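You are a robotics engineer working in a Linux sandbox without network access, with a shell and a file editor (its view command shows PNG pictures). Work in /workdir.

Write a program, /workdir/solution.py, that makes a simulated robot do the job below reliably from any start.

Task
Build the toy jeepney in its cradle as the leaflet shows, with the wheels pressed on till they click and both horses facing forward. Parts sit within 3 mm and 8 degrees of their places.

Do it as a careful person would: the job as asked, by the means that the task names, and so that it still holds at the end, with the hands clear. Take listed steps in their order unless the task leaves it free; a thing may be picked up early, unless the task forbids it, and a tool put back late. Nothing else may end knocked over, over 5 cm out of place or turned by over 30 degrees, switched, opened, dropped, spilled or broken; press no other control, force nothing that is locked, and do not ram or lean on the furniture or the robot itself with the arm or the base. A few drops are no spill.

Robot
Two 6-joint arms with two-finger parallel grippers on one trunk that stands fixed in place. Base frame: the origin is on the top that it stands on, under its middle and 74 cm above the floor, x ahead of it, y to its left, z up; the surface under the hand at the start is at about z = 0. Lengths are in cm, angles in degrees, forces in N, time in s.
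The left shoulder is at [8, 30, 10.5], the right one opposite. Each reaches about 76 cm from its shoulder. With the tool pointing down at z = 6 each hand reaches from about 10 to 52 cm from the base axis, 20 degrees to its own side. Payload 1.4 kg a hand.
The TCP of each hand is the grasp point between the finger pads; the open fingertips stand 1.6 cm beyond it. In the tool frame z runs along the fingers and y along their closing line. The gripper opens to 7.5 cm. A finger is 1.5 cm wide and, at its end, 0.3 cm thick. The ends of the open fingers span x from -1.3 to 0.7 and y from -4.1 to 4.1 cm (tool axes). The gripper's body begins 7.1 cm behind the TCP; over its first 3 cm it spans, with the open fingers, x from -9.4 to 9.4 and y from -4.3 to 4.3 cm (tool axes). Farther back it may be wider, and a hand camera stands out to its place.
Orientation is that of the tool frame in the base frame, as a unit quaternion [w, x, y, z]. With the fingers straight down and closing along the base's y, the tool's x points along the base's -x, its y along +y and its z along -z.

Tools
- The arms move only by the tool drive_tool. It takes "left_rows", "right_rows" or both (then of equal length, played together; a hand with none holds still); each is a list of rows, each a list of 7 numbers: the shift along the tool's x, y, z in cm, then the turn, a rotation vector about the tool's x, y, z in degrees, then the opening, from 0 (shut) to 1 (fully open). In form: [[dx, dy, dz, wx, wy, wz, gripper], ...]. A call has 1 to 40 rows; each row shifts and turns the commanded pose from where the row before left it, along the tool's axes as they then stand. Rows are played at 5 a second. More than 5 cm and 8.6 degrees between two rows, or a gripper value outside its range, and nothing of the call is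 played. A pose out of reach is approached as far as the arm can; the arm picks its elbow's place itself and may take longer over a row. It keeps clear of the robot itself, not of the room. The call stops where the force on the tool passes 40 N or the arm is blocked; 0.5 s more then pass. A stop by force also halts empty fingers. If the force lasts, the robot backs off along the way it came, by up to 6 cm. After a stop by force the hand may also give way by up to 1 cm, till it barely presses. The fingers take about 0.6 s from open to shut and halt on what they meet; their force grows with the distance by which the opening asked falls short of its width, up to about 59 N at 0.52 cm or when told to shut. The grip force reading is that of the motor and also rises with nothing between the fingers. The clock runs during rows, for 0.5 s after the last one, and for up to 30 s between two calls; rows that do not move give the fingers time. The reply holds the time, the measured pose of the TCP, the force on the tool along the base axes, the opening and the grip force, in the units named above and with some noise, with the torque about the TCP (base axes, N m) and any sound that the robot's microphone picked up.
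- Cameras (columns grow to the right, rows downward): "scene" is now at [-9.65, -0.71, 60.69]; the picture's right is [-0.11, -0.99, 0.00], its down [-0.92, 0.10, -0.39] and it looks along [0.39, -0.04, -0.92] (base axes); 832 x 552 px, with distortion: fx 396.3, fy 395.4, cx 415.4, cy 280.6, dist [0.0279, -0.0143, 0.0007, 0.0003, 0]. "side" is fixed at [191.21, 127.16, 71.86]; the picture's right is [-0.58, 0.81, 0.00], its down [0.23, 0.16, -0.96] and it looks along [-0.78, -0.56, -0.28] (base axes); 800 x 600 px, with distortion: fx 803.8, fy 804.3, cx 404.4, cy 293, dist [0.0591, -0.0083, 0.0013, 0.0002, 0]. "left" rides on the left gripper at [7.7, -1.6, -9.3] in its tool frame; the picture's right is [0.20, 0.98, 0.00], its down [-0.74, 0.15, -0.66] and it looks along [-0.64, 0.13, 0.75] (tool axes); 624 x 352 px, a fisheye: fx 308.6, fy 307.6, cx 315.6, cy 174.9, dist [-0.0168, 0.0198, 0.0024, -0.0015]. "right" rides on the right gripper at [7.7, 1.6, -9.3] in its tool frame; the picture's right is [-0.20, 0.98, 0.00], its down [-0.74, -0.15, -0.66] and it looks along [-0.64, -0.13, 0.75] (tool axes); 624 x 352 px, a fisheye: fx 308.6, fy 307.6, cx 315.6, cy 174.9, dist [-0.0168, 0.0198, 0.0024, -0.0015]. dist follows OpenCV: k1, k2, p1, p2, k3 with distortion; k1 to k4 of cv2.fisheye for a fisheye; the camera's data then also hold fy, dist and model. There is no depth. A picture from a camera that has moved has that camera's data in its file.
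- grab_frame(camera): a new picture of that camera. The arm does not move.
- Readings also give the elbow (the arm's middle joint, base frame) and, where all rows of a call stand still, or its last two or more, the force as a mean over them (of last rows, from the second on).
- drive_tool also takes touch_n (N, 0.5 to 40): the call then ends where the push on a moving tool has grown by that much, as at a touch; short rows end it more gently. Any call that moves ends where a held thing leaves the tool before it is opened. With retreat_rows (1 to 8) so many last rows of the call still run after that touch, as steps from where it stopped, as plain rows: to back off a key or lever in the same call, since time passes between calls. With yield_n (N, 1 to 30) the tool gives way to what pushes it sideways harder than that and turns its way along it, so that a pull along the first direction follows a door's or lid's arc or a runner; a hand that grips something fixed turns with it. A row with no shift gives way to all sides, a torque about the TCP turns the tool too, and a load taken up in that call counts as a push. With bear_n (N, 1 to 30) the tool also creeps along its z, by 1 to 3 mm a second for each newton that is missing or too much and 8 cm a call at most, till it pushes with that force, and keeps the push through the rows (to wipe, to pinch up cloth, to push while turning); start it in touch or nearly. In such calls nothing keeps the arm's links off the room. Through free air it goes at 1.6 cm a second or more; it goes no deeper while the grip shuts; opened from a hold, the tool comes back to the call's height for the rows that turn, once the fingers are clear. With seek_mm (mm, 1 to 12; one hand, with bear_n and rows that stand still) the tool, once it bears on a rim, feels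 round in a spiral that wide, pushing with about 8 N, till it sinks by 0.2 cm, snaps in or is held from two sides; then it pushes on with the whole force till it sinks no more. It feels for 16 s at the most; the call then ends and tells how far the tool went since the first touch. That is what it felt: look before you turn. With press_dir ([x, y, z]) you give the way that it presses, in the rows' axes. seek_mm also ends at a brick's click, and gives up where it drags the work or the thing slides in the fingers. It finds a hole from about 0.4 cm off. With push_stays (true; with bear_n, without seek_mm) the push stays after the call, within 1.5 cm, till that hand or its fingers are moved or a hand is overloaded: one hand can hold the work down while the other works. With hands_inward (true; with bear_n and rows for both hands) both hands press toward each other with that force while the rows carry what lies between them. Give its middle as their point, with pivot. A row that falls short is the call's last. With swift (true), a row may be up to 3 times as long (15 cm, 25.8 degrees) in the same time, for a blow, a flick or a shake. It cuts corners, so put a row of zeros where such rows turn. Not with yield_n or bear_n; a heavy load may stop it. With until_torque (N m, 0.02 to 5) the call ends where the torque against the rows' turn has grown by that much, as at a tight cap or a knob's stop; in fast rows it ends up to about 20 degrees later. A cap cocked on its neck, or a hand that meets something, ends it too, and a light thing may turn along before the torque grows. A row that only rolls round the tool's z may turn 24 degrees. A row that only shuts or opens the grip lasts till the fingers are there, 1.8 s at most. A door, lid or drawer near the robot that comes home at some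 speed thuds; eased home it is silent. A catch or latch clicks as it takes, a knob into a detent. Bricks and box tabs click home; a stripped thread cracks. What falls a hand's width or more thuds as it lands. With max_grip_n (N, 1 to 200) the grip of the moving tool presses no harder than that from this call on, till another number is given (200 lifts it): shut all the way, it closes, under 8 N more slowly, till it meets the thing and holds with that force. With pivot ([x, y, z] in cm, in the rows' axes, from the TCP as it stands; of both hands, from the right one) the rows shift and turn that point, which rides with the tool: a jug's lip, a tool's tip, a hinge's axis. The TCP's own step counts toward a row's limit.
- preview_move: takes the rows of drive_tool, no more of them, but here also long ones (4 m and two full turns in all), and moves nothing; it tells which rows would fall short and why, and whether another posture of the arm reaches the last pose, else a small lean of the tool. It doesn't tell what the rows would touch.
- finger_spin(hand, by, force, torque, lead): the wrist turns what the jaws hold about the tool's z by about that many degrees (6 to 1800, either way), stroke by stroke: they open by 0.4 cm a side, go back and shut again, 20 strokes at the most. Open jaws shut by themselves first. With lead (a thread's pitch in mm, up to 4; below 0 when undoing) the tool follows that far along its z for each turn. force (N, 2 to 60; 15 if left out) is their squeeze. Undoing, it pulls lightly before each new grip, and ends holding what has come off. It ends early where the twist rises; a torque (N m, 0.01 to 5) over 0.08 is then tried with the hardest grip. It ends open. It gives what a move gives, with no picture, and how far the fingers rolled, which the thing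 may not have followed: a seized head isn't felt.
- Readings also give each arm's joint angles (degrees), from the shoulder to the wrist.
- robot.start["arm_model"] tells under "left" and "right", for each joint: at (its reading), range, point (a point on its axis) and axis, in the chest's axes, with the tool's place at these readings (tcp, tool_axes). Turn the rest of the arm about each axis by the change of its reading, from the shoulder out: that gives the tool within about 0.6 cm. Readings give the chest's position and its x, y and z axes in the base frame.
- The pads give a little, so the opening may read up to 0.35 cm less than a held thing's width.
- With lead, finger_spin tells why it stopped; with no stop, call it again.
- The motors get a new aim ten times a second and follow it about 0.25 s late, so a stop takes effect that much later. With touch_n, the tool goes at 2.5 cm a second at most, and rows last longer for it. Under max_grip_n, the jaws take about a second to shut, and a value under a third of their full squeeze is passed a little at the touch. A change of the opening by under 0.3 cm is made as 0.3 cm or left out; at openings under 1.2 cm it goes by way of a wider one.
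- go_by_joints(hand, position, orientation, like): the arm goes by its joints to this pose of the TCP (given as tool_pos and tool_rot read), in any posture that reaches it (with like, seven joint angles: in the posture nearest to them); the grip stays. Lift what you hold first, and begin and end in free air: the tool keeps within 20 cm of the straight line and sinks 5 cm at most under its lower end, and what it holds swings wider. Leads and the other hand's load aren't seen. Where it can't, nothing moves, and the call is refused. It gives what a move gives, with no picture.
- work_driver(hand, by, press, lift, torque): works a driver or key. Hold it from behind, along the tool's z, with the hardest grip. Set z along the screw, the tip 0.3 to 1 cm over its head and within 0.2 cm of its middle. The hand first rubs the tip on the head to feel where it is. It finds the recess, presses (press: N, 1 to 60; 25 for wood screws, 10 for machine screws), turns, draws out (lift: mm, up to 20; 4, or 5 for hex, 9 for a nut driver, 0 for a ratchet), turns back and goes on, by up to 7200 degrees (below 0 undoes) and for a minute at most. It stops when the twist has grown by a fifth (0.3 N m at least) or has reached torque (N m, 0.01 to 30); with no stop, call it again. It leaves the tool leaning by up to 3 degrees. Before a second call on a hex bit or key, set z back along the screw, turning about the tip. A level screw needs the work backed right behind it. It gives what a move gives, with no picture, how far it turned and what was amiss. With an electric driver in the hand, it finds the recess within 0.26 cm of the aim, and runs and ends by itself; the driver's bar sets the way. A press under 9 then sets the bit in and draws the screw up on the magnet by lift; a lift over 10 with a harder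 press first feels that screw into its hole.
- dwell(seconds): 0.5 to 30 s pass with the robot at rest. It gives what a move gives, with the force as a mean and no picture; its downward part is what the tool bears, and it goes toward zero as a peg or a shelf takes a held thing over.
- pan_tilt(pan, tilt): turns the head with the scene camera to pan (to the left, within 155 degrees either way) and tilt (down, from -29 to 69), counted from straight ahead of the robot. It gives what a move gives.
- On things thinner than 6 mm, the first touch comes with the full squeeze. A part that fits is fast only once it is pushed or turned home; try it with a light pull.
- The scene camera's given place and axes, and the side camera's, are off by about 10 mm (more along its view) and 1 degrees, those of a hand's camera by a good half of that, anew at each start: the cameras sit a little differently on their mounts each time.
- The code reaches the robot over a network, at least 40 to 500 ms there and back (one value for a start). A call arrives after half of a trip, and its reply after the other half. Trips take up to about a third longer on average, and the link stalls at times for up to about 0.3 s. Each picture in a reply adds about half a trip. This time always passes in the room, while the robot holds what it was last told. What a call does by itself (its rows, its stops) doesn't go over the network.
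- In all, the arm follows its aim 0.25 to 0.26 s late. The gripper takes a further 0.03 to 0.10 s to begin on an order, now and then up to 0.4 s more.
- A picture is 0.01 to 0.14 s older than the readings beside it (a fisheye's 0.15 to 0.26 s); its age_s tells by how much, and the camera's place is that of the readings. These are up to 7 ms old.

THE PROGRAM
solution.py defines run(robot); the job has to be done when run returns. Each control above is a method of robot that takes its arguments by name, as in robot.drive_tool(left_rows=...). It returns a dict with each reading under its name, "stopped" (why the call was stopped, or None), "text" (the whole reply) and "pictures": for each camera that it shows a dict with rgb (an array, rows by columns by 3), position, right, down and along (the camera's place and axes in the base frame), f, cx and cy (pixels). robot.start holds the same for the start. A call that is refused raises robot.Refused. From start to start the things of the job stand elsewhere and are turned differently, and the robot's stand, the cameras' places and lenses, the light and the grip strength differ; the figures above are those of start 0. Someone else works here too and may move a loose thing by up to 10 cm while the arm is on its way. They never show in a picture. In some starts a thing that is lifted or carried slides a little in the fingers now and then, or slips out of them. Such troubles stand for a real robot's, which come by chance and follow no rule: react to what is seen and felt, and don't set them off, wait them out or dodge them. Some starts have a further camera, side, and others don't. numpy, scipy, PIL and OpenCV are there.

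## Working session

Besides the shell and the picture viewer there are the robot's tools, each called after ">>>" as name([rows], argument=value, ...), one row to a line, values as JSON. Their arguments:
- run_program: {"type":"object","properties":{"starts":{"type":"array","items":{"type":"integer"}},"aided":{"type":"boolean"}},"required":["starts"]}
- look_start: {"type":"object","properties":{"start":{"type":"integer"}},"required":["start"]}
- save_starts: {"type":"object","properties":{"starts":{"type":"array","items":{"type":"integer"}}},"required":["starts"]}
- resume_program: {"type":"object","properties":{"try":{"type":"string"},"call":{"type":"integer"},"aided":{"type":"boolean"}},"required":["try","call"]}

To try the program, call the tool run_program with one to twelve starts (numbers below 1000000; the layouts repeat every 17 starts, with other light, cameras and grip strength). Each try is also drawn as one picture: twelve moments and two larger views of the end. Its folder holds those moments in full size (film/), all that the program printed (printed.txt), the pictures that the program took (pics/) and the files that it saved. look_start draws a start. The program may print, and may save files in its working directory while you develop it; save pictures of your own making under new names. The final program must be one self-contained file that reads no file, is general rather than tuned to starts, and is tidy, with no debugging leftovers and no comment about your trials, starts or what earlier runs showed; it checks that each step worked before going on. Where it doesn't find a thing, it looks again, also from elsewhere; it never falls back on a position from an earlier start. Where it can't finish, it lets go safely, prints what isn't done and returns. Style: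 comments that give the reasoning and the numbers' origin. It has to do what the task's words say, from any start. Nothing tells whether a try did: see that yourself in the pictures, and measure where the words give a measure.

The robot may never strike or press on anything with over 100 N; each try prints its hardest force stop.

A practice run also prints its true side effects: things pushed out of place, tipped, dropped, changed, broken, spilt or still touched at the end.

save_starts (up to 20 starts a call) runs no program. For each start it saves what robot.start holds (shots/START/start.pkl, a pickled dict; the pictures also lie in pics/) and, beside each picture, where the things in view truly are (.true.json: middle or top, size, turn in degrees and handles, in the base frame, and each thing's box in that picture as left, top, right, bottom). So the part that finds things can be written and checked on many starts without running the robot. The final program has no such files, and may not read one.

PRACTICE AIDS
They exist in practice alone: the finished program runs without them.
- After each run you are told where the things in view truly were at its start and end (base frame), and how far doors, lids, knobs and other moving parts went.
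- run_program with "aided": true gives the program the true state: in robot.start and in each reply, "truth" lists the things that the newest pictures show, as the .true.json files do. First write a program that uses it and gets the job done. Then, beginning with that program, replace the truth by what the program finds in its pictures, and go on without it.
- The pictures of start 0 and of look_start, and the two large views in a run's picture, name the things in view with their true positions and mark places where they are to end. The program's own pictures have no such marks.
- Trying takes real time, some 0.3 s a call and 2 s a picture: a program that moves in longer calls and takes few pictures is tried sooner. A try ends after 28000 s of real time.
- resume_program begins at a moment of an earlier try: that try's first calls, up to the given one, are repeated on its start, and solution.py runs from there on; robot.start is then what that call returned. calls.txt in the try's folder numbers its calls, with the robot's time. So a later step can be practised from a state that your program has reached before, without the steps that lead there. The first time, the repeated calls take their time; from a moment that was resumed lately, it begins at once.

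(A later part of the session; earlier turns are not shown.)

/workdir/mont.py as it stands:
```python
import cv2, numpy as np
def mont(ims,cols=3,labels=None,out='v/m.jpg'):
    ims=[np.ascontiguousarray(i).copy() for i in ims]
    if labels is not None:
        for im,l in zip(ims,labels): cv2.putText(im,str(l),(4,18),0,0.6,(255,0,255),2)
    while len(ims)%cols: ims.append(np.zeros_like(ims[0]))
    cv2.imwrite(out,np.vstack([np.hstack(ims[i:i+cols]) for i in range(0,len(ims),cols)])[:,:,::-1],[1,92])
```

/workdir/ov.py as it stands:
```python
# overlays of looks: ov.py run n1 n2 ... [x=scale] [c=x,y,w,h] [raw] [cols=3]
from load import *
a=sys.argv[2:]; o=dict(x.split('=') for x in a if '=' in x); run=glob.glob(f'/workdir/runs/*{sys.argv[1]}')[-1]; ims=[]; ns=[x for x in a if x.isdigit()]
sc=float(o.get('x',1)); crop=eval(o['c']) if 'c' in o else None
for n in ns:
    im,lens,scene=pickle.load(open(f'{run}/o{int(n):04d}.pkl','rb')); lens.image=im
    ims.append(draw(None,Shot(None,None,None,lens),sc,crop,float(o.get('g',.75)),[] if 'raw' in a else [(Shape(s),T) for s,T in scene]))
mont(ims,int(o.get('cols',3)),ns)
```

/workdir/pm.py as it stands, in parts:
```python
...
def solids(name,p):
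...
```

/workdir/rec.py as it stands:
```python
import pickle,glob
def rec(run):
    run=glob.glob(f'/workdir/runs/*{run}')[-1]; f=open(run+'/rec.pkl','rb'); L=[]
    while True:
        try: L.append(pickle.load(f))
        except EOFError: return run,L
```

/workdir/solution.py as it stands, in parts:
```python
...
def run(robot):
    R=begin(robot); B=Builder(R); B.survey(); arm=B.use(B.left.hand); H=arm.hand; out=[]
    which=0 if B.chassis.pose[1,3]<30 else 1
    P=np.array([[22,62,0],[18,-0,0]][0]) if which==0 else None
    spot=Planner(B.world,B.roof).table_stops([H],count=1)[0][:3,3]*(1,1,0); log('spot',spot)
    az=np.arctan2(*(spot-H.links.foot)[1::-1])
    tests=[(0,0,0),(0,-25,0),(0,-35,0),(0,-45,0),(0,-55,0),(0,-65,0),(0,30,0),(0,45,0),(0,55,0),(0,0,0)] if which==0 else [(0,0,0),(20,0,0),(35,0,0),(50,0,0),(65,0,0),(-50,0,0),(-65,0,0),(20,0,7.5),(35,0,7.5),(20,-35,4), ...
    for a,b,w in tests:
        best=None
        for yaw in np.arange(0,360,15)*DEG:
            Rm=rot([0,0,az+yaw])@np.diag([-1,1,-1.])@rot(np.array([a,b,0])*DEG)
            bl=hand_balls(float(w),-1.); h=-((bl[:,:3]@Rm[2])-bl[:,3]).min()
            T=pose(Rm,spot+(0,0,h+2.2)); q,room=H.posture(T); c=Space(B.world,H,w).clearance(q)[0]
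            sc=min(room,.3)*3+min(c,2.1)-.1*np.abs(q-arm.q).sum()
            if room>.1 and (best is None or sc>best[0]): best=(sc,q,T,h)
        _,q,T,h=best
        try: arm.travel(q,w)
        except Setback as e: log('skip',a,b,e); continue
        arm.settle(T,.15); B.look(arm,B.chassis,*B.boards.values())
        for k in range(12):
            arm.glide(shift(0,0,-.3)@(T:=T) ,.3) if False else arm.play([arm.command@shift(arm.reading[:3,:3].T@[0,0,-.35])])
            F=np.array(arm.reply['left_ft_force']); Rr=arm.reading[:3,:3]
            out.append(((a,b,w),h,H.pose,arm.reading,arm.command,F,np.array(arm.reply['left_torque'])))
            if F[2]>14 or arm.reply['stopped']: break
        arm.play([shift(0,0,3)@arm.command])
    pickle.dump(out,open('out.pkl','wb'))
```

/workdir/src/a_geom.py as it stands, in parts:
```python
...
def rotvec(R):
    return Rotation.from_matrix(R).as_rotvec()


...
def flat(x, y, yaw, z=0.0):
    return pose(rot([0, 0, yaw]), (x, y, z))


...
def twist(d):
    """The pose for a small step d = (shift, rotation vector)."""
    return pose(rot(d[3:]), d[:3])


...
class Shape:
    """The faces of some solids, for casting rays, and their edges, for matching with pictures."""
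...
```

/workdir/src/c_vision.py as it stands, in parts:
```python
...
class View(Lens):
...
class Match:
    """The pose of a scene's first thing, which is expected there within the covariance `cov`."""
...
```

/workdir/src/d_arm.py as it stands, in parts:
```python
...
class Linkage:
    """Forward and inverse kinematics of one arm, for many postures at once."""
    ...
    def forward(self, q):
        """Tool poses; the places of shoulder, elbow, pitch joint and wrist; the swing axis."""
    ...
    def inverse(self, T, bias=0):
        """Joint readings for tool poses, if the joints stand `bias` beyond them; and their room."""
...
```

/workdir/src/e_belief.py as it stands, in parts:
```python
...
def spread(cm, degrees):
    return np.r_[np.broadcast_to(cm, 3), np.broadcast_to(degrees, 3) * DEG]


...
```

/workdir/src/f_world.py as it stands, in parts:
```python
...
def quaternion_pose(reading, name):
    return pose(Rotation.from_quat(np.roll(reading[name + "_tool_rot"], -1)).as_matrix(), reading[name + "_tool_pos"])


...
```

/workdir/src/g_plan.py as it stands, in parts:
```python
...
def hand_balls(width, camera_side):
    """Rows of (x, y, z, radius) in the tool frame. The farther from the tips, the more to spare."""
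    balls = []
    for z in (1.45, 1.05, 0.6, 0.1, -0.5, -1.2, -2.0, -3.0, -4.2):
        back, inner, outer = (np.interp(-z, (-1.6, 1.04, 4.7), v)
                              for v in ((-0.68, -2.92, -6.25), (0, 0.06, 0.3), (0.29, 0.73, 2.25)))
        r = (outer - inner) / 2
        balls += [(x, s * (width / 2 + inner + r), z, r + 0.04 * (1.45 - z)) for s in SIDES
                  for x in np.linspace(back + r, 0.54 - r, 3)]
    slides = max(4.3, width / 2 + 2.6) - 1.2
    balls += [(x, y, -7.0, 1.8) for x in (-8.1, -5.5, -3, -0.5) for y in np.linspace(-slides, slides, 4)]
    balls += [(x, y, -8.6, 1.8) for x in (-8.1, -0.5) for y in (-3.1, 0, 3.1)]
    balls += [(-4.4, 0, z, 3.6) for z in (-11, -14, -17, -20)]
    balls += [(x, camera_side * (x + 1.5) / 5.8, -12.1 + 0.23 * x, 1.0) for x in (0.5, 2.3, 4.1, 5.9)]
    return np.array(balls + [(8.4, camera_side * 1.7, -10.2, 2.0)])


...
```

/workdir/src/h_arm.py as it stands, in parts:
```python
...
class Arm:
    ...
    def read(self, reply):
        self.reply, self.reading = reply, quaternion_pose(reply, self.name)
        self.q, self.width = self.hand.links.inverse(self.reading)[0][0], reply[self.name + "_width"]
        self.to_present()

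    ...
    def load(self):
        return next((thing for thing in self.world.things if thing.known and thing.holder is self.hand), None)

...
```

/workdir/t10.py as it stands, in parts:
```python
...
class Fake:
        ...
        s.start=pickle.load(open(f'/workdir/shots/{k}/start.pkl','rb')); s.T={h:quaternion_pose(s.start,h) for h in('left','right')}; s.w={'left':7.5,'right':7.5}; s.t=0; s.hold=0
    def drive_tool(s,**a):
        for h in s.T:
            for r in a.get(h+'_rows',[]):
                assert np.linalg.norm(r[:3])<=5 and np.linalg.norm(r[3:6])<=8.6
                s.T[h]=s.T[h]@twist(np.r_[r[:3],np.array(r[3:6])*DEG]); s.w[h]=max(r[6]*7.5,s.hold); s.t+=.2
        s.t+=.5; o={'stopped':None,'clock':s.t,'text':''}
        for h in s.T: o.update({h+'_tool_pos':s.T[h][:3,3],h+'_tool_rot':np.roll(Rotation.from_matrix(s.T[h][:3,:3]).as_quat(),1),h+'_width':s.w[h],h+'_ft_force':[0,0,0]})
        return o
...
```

>>> run_program(starts=[7,10])

```text
start 7: the program ran to its end; ended at 205 s after 155 calls; force stops 0; side effects: none; picture: runs/009_start7/film.png
truly, at the start (base frame, cm): side panel middle [27.9, 53.2, 3.9], turned 5.0 degrees; toy horse middle [41.3, 55.0, 2.6], turned 95.0 degrees; toy bench middle [42.6, 38.1, 1.1], turned 162.0 degrees; side panel middle [22.6, -1.5, 3.9], turned 11.0 degrees; toy horse middle [36.0, 0.5, 2.6], turned -79.0 degrees; toy bench middle [52.6, 59.4, 1.1], turned 69.0 degrees; windscreen middle [41.9, 47.3, 3.9], turned 5.0 degrees; toy bonnet middle [9.0, 59.0, 2.0], turned -122.0 degrees; toy roof middle [43.2, -21.1, 1.5], turned 62.0 degrees; route sign middle [38.0, 15.6, 1.3], turned 64.0 degrees; toy wheel middle [24.3, 44.9, 3.0], turned 5.0 degrees; toy wheel middle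 [32.8, 45.6, 3.0], turned 5.0 degrees; toy wheel middle [16.9, 5.5, 3.0], turned -169.0 degrees; toy wheel middle [25.2, 7.2, 3.0], turned -169.0 degrees; parts board middle [32.2, 49.5, 0.8], turned -85.0 degrees; parts board middle [25.8, 3.2, 0.8], turned -79.0 degrees
truly, at the end (base frame, cm): side panel middle [27.9, 53.2, 3.9], turned 5.0 degrees; toy horse middle [41.3, 55.0, 2.6], turned 95.0 degrees; toy bench middle [42.6, 38.1, 1.1], turned 162.0 degrees; side panel middle [22.6, -1.5, 3.9], turned 11.0 degrees; toy horse middle [36.0, 0.5, 2.6], turned -79.0 degrees; toy bench middle [52.6, 59.4, 1.1], turned 69.0 degrees; windscreen middle [41.9, 47.3, 3.9], turned 5.0 degrees; toy bonnet middle [9.4, 59.9, 2.0], turned -136.0 degrees; toy roof middle [43.2, -21.1, 1.5], turned 62.0 degrees; route sign middle [38.0, 15.6, 1.3], turned 64.0 degrees; toy wheel middle [24.3, 44.9, 3.0], turned 5.0 degrees; toy wheel middle [32.8, 45.6, 3.0], turned 5.0 degrees; toy wheel middle [16.9, 5.5, 3.0], turned -169.0 degrees; toy wheel middle [25.2, 7.2, 3.0], turned -169.0 degrees; parts board middle [32.2, 49.5, 0.8], turned -85.0 degrees

start 10: the program ran to its end; ended at 196 s after 132 calls; force stops 0; side effects: none; picture: runs/009_start10/film.png
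truly, at the start (base frame, cm): side panel middle [30.2, 57.5, 3.9], turned -3.0 degrees; toy horse middle [43.7, 57.4, 2.6], turned 87.0 degrees; toy bench middle [37.7, 67.3, 1.1], turned -3.0 degrees; side panel middle [29.9, 10.3, 3.9], turned -1.0 degrees; toy horse middle [43.4, 9.2, 2.6], turned -91.0 degrees; toy bench middle [40.1, 75.7, 1.1], turned 96.0 degrees; windscreen middle [43.3, 49.7, 3.9], turned -3.0 degrees; toy bonnet middle [21.1, 73.2, 2.0], turned 113.0 degrees; toy roof middle [21.6, -5.1, 1.5], turned 132.0 degrees; route sign middle [37.4, 26.5, 1.3], turned -147.0 degrees; toy wheel middle [25.5, 49.7, 3.0], turned -3.0 degrees; toy wheel middle [33.9, 49.3, 3.0], turned -3.0 degrees; toy wheel middle [25.8, 18.4, 3.0], turned 178.0 degrees; toy wheel middle [34.3, 18.2, 3.0], turned 178.0 degrees; parts board middle [34.0, 53.3, 0.8], turned -93.0 degrees; jeepney chassis middle [31.1, 35.0, 3.8], turned 0.0 degrees
truly, at the end (base frame, cm): side panel middle [30.2, 57.5, 3.9], turned -3.0 degrees; toy horse middle [43.7, 57.4, 2.6], turned 87.0 degrees; toy bench middle [37.7, 67.3, 1.1], turned -3.0 degrees; side panel middle [29.9, 10.3, 3.9], turned -1.0 degrees; toy horse middle [43.4, 9.2, 2.6], turned -91.0 degrees; toy bench middle [40.1, 75.7, 1.1], turned 96.0 degrees; windscreen middle [43.3, 49.7, 3.9], turned -3.0 degrees; toy bonnet middle [21.1, 73.2, 2.0], turned 113.0 degrees; toy roof middle [22.3, -5.6, 1.5], turned 129.0 degrees; route sign middle [37.4, 26.5, 1.3], turned -147.0 degrees; toy wheel middle [25.5, 49.7, 3.0], turned -3.0 degrees; toy wheel middle [33.9, 49.3, 3.0], turned -3.0 degrees; toy wheel middle [25.8, 18.4, 3.0], turned 178.0 degrees; toy wheel middle [34.3, 18.2, 3.0], turned 178.0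 degrees; parts board middle [34.0, 14.2, 0.8], turned -91.0 degrees; jeepney chassis middle [31.1, 35.0, 3.8], turned 0.0 degrees
```

```bash
cd /workdir; cat > t11.py <<'E'
from load import *
A=[]
for run in sorted(glob.glob('runs/009_*')):
    O=pickle.load(open(run+'/out.pkl','rb')); K=Linkage(pickle.load(open('shots/7/start.pkl','rb'))['arm_model']['left'])
    for key,g in itertools.groupby(O,lambda o:o[0]):
        g=list(g); z=np.array([o[2][2,3] for o in g]); Fz=np.array([o[5][2] for o in g]); o=g[-1]; R=o[3][:3,:3]; F=R.T@o[5]; M=R.T@o[6]*100
        d=-o[2][2,:3]; p=np.cross(F,M)/(F@F); p=p+F*(z[-1]-p@d)/(F@d)
        print(key,'model',round(o[1],2),'z',z[-3:],'Fz',Fz[-3:].round(0),'d',d,'at',p.round(1))
        prev=None
        for o in g:
            T=o[3]; q=K.inverse(T)[0][0]; dq=K.inverse(o[4])[0][0]-q; N=K.forward(q+1e-5*np.eye(6))[0]
            J=np.array([np.r_[(x[:3,3]-T[:3,3])/100,rotvec(x[:3,:3]@T[:3,:3].T)] for x in N])*1e5; v=np.r_[dq/DEG,-J@np.r_[o[5],o[6]]]
            if prev is None: prev=v
            A.append(v-prev)
A=np.array(A)
for j in range(6):
    p=np.polyfit(A[:,6+j],A[:,j],1); print(j,'deg/Nm',p.round(3),'resid',(A[:,j]-np.polyval(p,A[:,6+j])).std().round(3),'range deg',A[:,j].min().round(2),A[:,j].max().round(2),'Nm',A[:,6+j].min().round(1),A[:,6+j].max().round(1))
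E
python t11.py
```

```text
(0, 0, 0) model 1.61 z [3.11 2.92 2.85] Fz [ 5. 10. 16.] d [-0.01  0.    1.  ] at [-1.1 -0.7  2.8]
(20, 0, 0) model 1.57 z [3.52 3.43 3.35] Fz [ 9. 14. 18.] d [0.01 0.36 0.93] at [0.4 0.8 3.3]
(35, 0, 0) model 1.43 z [2.6  2.45 2.34] Fz [11. 12. 14.] d [-0.02  0.64  0.77] at [0.4 2.1 1.3]
(50, 0, 0) model 1.21 z [2.9  2.83 2.8 ] Fz [10. 12. 14.] d [-0.02  0.81  0.58] at [-3.4  3.6 -0.4]
(65, 0, 0) model 1.65 z [3.51 3.56 3.62] Fz [11. 14. 16.] d [-0.02  0.95  0.32] at [-3.4  4.6 -2.4]
(-50, 0, 0) model 1.21 z [2.65 2.61 2.52] Fz [10. 10. 11.] d [-0.02 -0.85  0.53] at [ 0.1 -1.5  2.3]
(-65, 0, 0) model 1.65 z [3.57 3.61 3.64] Fz [12. 13. 14.] d [-0.02 -0.96  0.27] at [ 0.1 -4.5 -2.6]
(20, 0, 7.5) model 2.86 z [5.17] Fz [22.] d [-0.02  0.34  0.94] at [-2.2  5.   3.6]
(35, 0, 7.5) model 3.59 z [5.82 5.8 ] Fz [13. 16.] d [-0.02  0.59  0.81] at [-2.3  5.7  2.9]
(20, -35, 4) model 2.17 z [4.28 4.22 4.15] Fz [ 5. 10. 16.] d [0.58 0.33 0.75] at [2.3 1.9 3. ]
(0, 0, 0) model 1.61 z [3.6  3.52 3.44] Fz [ 3.  8. 15.] d [ 0.   -0.01  1.  ] at [-0.2 -1.3  3.4]
(0, 0, 0) model 1.61 z [1.98 1.91 1.82] Fz [ 1. 10. 20.] d [-0.01 -0.    1.  ] at [-1.3 -1.7  1.8]
(0, -25, 0) model 1.63 z [2.53 2.18 1.98] Fz [ 2.  2. 14.] d [ 0.42 -0.    0.91] at [ 1.4 -1.2  1.5]
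(0, -35, 0) model 1.56 z [2.12 1.98 1.74] Fz [ 2. 14. 20.] d [0.57 0.01 0.82] at [ 2.  -1.5  0.8]
(0, -45, 0) model 1.45 z [1.76 1.43 1.34] Fz [ 4.  8. 16.] d [ 0.74 -0.01  0.67] at [ 3.6 -2.9 -2. ]
(0, -55, 0) model 3.03 z [2.55 2.55 2.55] Fz [4. 5. 5.] d [ 0.75 -0.01  0.67] at [10.6 -1.3 -8.1]
(0, -65, 0) model 5.3 z [4.89 4.65 4.53] Fz [ 2. 10. 24.] d [ 0.91 -0.03  0.42] at [ 10.6  -1.7 -12.1]
(0, 30, 0) model 1.74 z [2.08 2.03 1.96] Fz [ 5. 10. 16.] d [-0.52  0.02  0.85] at [-0.5 -1.   2. ]
(0, 45, 0) model 2.58 z [3.44 3.09 3.19] Fz [ 2.  3. 20.] d [-0.72  0.02  0.69] at [-10.2   1.7  -6.1]
(0, 55, 0) model 4.42 z [5.1  4.75 4.79] Fz [ 2.  3. 21.] d [-0.83  0.    0.56] at [-10.2   0.9  -6.5]
(0, 0, 0) model 1.61 z [1.87 1.79 1.6 ] Fz [ 1. 14. 24.] d [-0.    0.01  1.  ] at [-1.2 -1.7  1.6]
0 deg/Nm [0.19 0.34] resid 0.703 range deg -0.34 3.27 Nm -2.7 1.2
1 deg/Nm [0.16 0.43] resid 1.022 range deg -0.52 6.25 Nm -0.3 6.3
2 deg/Nm [ 0.06 -0.32] resid 0.92 range deg -5.2 0.68 Nm -0.9 5.3
3 deg/Nm [ 2.4  -0.15] resid 2.797 range deg -13.52 8.86 Nm -1.7 1.9
4 deg/Nm [3.04 0.42] resid 1.012 range deg -1.85 5.82 Nm -0.6 1.3
5 deg/Nm [5.11 0.62] resid 1.816 range deg -2.95 11.65 Nm -0.7 0.4
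```

```bash
cd /workdir; python - <<'E'
s=open('src/g_plan.py').read()
a=s.index('    balls = []\n'); b=s.index('    balls += [(x, y, -8.6')
s=s[:a]+'''    balls = []
    for z in (1.45, 1.05, 0.6, 0.1, -0.5, -1.2, -2.0, -3.0, -4.1, -5.4):
        back, inner, outer = (np.interp(-z, (-1.6, 6.0), v) for v in ((-0.8, -9.8), (0, 0.2), (0.29, 2.4)))
        r = (outer - inner) / 2
        balls += [(x, s * (width / 2 + inner + r), z, r + 0.04 * (1.45 - z)) for s in SIDES
                  for x in np.linspace(back + 1.8 * r, 0.54 - r, 3 if z > -2.5 else 4)]
    slides = max(4.3, width / 2 + 2.6) - 1.2
    balls += [(x, y, -7.2, 1.7) for x in (-8.6, -5.9, -3.2, -0.5) for y in np.linspace(-slides, slides, 4)]
'''+s[b:].replace('-10.2, 2.0)','-10.2, 1.7)')
open('src/g_plan.py','w').write(s)
E
cat > t12.py <<'E'
from load import *
from rec import rec
from scipy.optimize import minimize
D=[]
for name in ('008_start7','008_start10'):
    run,L=rec(name); C=[t for r in L for t in r[2].get('truth',[]) if 'chassis' in t['name']][0]; C=flat(*C['centre'][:2],C['yaw']*DEG)
    for n in range(19,47):
        if not os.path.exists(f'{run}/o{n:04d}.pkl'): continue
        _,_,scene=pickle.load(open(f'{run}/o{n:04d}.pkl','rb')); scene=[(Shape(s),T) for s,T in scene]
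        k=min([k for k,(s,T) in enumerate(scene) if len(s.solids)==3 and len(s.solids[0][0])==24],key=lambda k:np.linalg.norm(scene[k][1][:3,3]-scene[1][1][:3,3]))
        toW=C@inv(scene[5][1]); t=min([t for t in L[n][2]['truth'] if 'wheel' in t['name']],key=lambda t:np.linalg.norm(t['centre']-(toW@scene[k][1])[:3,3]))
        D.append((n,View(L[n][2]['pictures']['left']),scene[k][1],scene[:k]+scene[k+1:],toW,t['centre']))
def wheel(R,a,r,b):
    return Shape([rod((0,0),R,1,-a,a,BLACK,sides=24),rod((0,0),R,1,a,b,BLACK,r,24),rod((0,0),R,1,-a,-b,BLACK,r,24),rod((0,0),1.33,1,b,b+.04,YELLOW,sides=16)])
def ev(p,v=False):
    S=wheel(*p); sc=[]; E=[]
    for n,view,T,others,toW,t in D:
        cov=np.diag(spread(.15,1.)**2); m=Match(view,[(S,T)]+others,cov); m=Match(view,[(S,m.pose)]+others,cov); sc.append(m.score); E.append((toW@m.pose)[:3,3]-t)
    E=np.array(E); h=np.array([d[0]>34 for d in D]); print(p,np.mean(sc).round(3),'err at axle',E[h].mean(0),E[h].std(0),'board',E[~h].mean(0),flush=True)
for p in [(2.2,.5,2.,.62),(2.2,.45,1.9,.65),(2.2,.4,1.9,.65),(2.2,.4,2.0,.65),(2.2,.35,1.9,.65),(2.2,.45,1.8,.7),(2.2,.4,1.8,.7),(2.2,.3,1.9,.7),(2.17,.45,1.9,.65),(2.17,.4,1.9,.65),(2.17,.4,1.9,.7),(2.14,.45,1.9,.65),(2.14,.5,1.9,.65)]: ev(p)
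E
export OMP_NUM_THREADS=1; python t12.py
```

```text
(2.2, 0.5, 2.0, 0.62) 0.858 err at axle [ 0.06  0.15 -0.28] [0.06 0.04 0.02] board [-0.11  0.06 -0.15]
(2.2, 0.45, 1.9, 0.65) 0.836 err at axle [ 0.07  0.09 -0.16] [0.06 0.05 0.02] board [-0.1   0.04 -0.07]
(2.2, 0.4, 1.9, 0.65) 0.751 err at axle [ 0.07  0.1  -0.12] [0.06 0.08 0.04] board [-0.09 -0.01  0.07]
(2.2, 0.4, 2.0, 0.65) 0.711 err at axle [0.09 0.01 0.01] [0.05 0.04 0.02] board [-0.08 -0.01  0.05]
(2.2, 0.35, 1.9, 0.65) 0.679 err at axle [ 0.08 -0.02  0.1 ] [0.05 0.03 0.02] board [-0.07 -0.06  0.2 ]
(2.2, 0.45, 1.8, 0.7) 0.83 err at axle [ 0.07  0.1  -0.17] [0.06 0.05 0.02] board [-0.1   0.05 -0.08]
(2.2, 0.4, 1.8, 0.7) 0.746 err at axle [ 0.07  0.1  -0.11] [0.06 0.09 0.06] board [-0.09  0.02  0.03]
(2.2, 0.3, 1.9, 0.7) 0.726 err at axle [ 0.09 -0.04  0.13] [0.06 0.04 0.03] board [-0.08 -0.05  0.15]
(2.17, 0.45, 1.9, 0.65) 0.81 err at axle [ 0.08  0.04 -0.05] [0.05 0.05 0.01] board [-0.08 -0.02  0.1 ]
(2.17, 0.4, 1.9, 0.65) 0.724 err at axle [0.08 0.01 0.05] [0.05 0.03 0.03] board [-0.07 -0.07  0.23]
(2.17, 0.4, 1.9, 0.7) 0.719 err at axle [ 0.09 -0.03  0.13] [0.05 0.04 0.02] board [-0.07 -0.06  0.2 ]
(2.14, 0.45, 1.9, 0.65) 0.781 err at axle [ 0.1  -0.01  0.07] [0.05 0.04 0.02] board [-0.06 -0.08  0.27]
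(2.14, 0.5, 1.9, 0.65) 0.843 err at axle [0.09 0.01 0.  ] [0.05 0.04 0.03] board [-0.07 -0.04  0.15]
```

```bash
cd /workdir; sed -i '$d' t12.py; echo "for p in [(2.14,.55,1.9,.65),(2.12,.55,1.9,.65),(2.12,.55,1.9,.7),(2.13,.52,1.8,.7),(2.15,.5,1.8,.7),(2.1,.58,1.9,.7),(2.13,.53,2.0,.62)]: ev(p)" >> t12.py; export OMP_NUM_THREADS=1; python t12.py; python ov.py 008_start7 33 37 x=3 c=230,60,220,150 cols=2 g=.5
```

```text
(2.14, 0.55, 1.9, 0.65) 0.835 err at axle [ 0.08  0.09 -0.17] [0.06 0.04 0.02] board [-0.08 -0.    0.02]
(2.12, 0.55, 1.9, 0.65) 0.834 err at axle [ 0.09  0.04 -0.09] [0.05 0.04 0.03] board [-0.07 -0.03  0.09]
(2.12, 0.55, 1.9, 0.7) 0.826 err at axle [ 0.1   0.05 -0.08] [0.05 0.04 0.03] board [-0.07 -0.01  0.09]
(2.13, 0.52, 1.8, 0.7) 0.841 err at axle [0.09 0.   0.  ] [0.05 0.04 0.03] board [-0.07 -0.04  0.15]
(2.15, 0.5, 1.8, 0.7) 0.836 err at axle [ 0.08  0.03 -0.05] [0.05 0.04 0.03] board [-0.08 -0.01  0.09]
(2.1, 0.58, 1.9, 0.7) 0.813 err at axle [ 0.1   0.04 -0.07] [0.06 0.04 0.03] board [-0.08  0.    0.02]
(2.13, 0.53, 2.0, 0.62) 0.857 err at axle [ 0.09  0.02 -0.03] [0.05 0.04 0.02] board [-0.07 -0.04  0.13]
```

View /workdir/v/m.jpg

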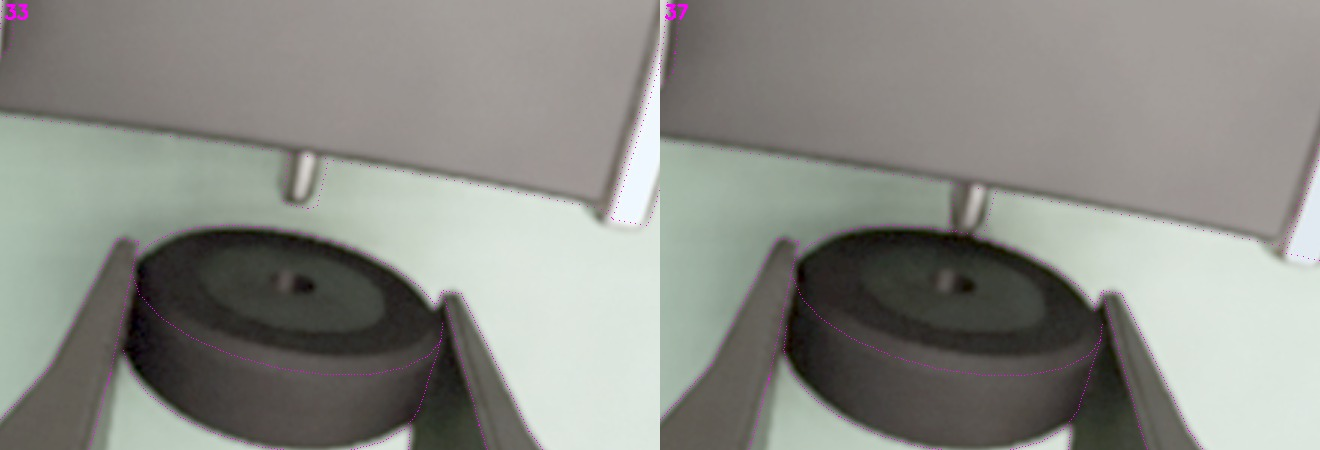

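```bash
cd /workdir; cat > t13.py <<'E'
from load import *
from rec import rec
import matplotlib; matplotlib.use('Agg'); import matplotlib.pyplot as plt
fig,ax=plt.subplots(2,6,figsize=(19,6.4))
for name in sys.argv[1:]:
    run,L=rec(name); K=Linkage(L[0][2]['arm_model']['left']); C=quaternion_pose(L[0][2],'left'); q0=K.inverse(C)[0][0]; A=[]
    for n,(k,a,r) in enumerate(L):
        if k!='drive_tool' or 'left_rows' not in a: continue
        if 'bear_n' in a or r['stopped']: break
        for w in a['left_rows']: C=C@twist(np.r_[w[:3],np.array(w[3:6])*DEG])
        T=quaternion_pose(r,'left'); q=K.inverse(T)[0][0]; dq=K.inverse(C)[0][0]-q
        N=K.forward(q+1e-5*np.eye(6))[0]; J=np.array([np.r_[(x[:3,3]-T[:3,3])/100,rotvec(x[:3,:3]@T[:3,:3].T)] for x in N])*1e5
        A.append(np.r_[(q-q0)/DEG,dq/DEG,-J@np.r_[r['left_ft_force'],r['left_torque']],np.linalg.norm(r['left_ft_force'])]); q0=q
    A=np.array(A); free=A[:,-1]<7
    for j in range(6):
        ax[0,j].plot(np.arcsinh(A[free,j]*10),A[free,6+j],'.'); ax[0,j].set_ylim(-2,2); ax[0,j].grid(True); ax[1,j].plot(A[:,12+j],A[:,6+j],'.'); ax[1,j].grid(True)
plt.tight_layout(); plt.savefig('v/m.jpg',dpi=90)
E
python t13.py 008_start7 008_start10 009_start7 009_start10
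```

```text
Traceback (most recent call last):
  File "/workdir/t13.py", line 3, in <module>
    import matplotlib; matplotlib.use('Agg'); import matplotlib.pyplot as plt
    ^^^^^^^^^^^^^^^^^
ModuleNotFoundError: No module named 'matplotlib'
```

View /workdir/v/m.jpg

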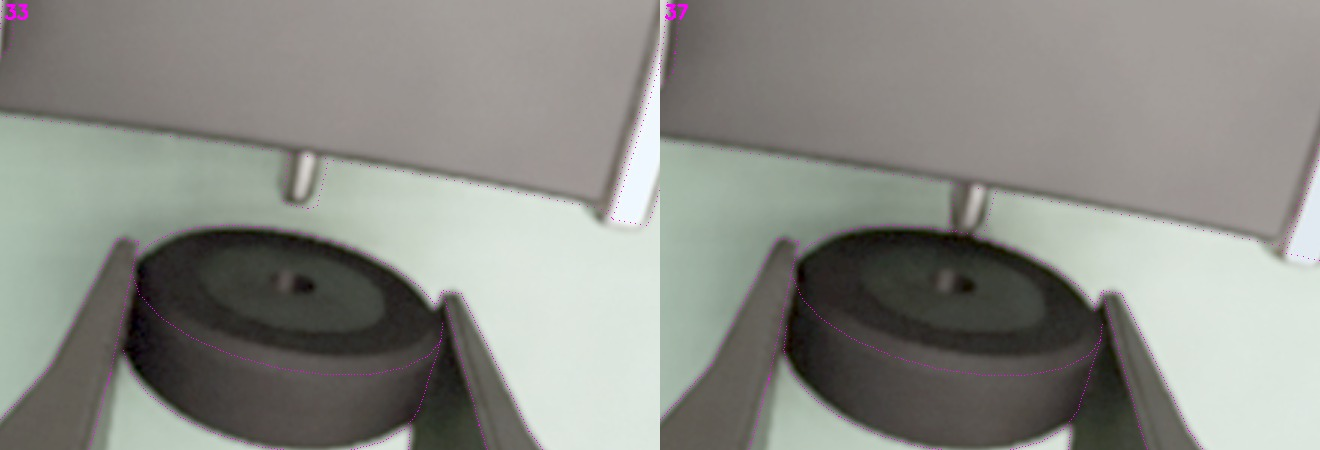

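```bash
cd /workdir; python - <<'E'
s=open('t13.py').read()
s=s.replace("import matplotlib; matplotlib.use('Agg'); import matplotlib.pyplot as plt\nfig,ax=plt.subplots(2,6,figsize=(19,6.4))","""I=[np.full((260,260,3),255,np.uint8) for _ in range(12)]
for im in I:
    for k in range(10,260,30): cv2.line(im,(k,0),(k,260),(220,)*3 if k!=130 else (0,0,0)); cv2.line(im,(0,k),(260,k),(220,)*3 if k!=130 else (0,0,0))
def pl(im,x,y,c):
    for a,b in zip(x,y): cv2.circle(im,(int(130+30*a),int(130-30*b)),2,c,-1)
COL=iter([(255,0,0),(0,150,0),(0,0,255),(200,120,0)]*4)""")
s=s[:s.index("    for j in range(6):")]+"""    c=next(COL)
    for j in range(6): pl(I[j],np.arcsinh(A[free,j]*10)/2,A[free,6+j]*4,c); pl(I[6+j],A[:,12+j]/[1,2,2,1,1,.5][j],A[:,6+j]/[1,1,1,3,3,3][j],c)
mont(I,6)
"""
open('t13.py','w').write(s)
E
python t13.py 008_start7 008_start10 009_start7 009_start10
```

```text
(no output)
```

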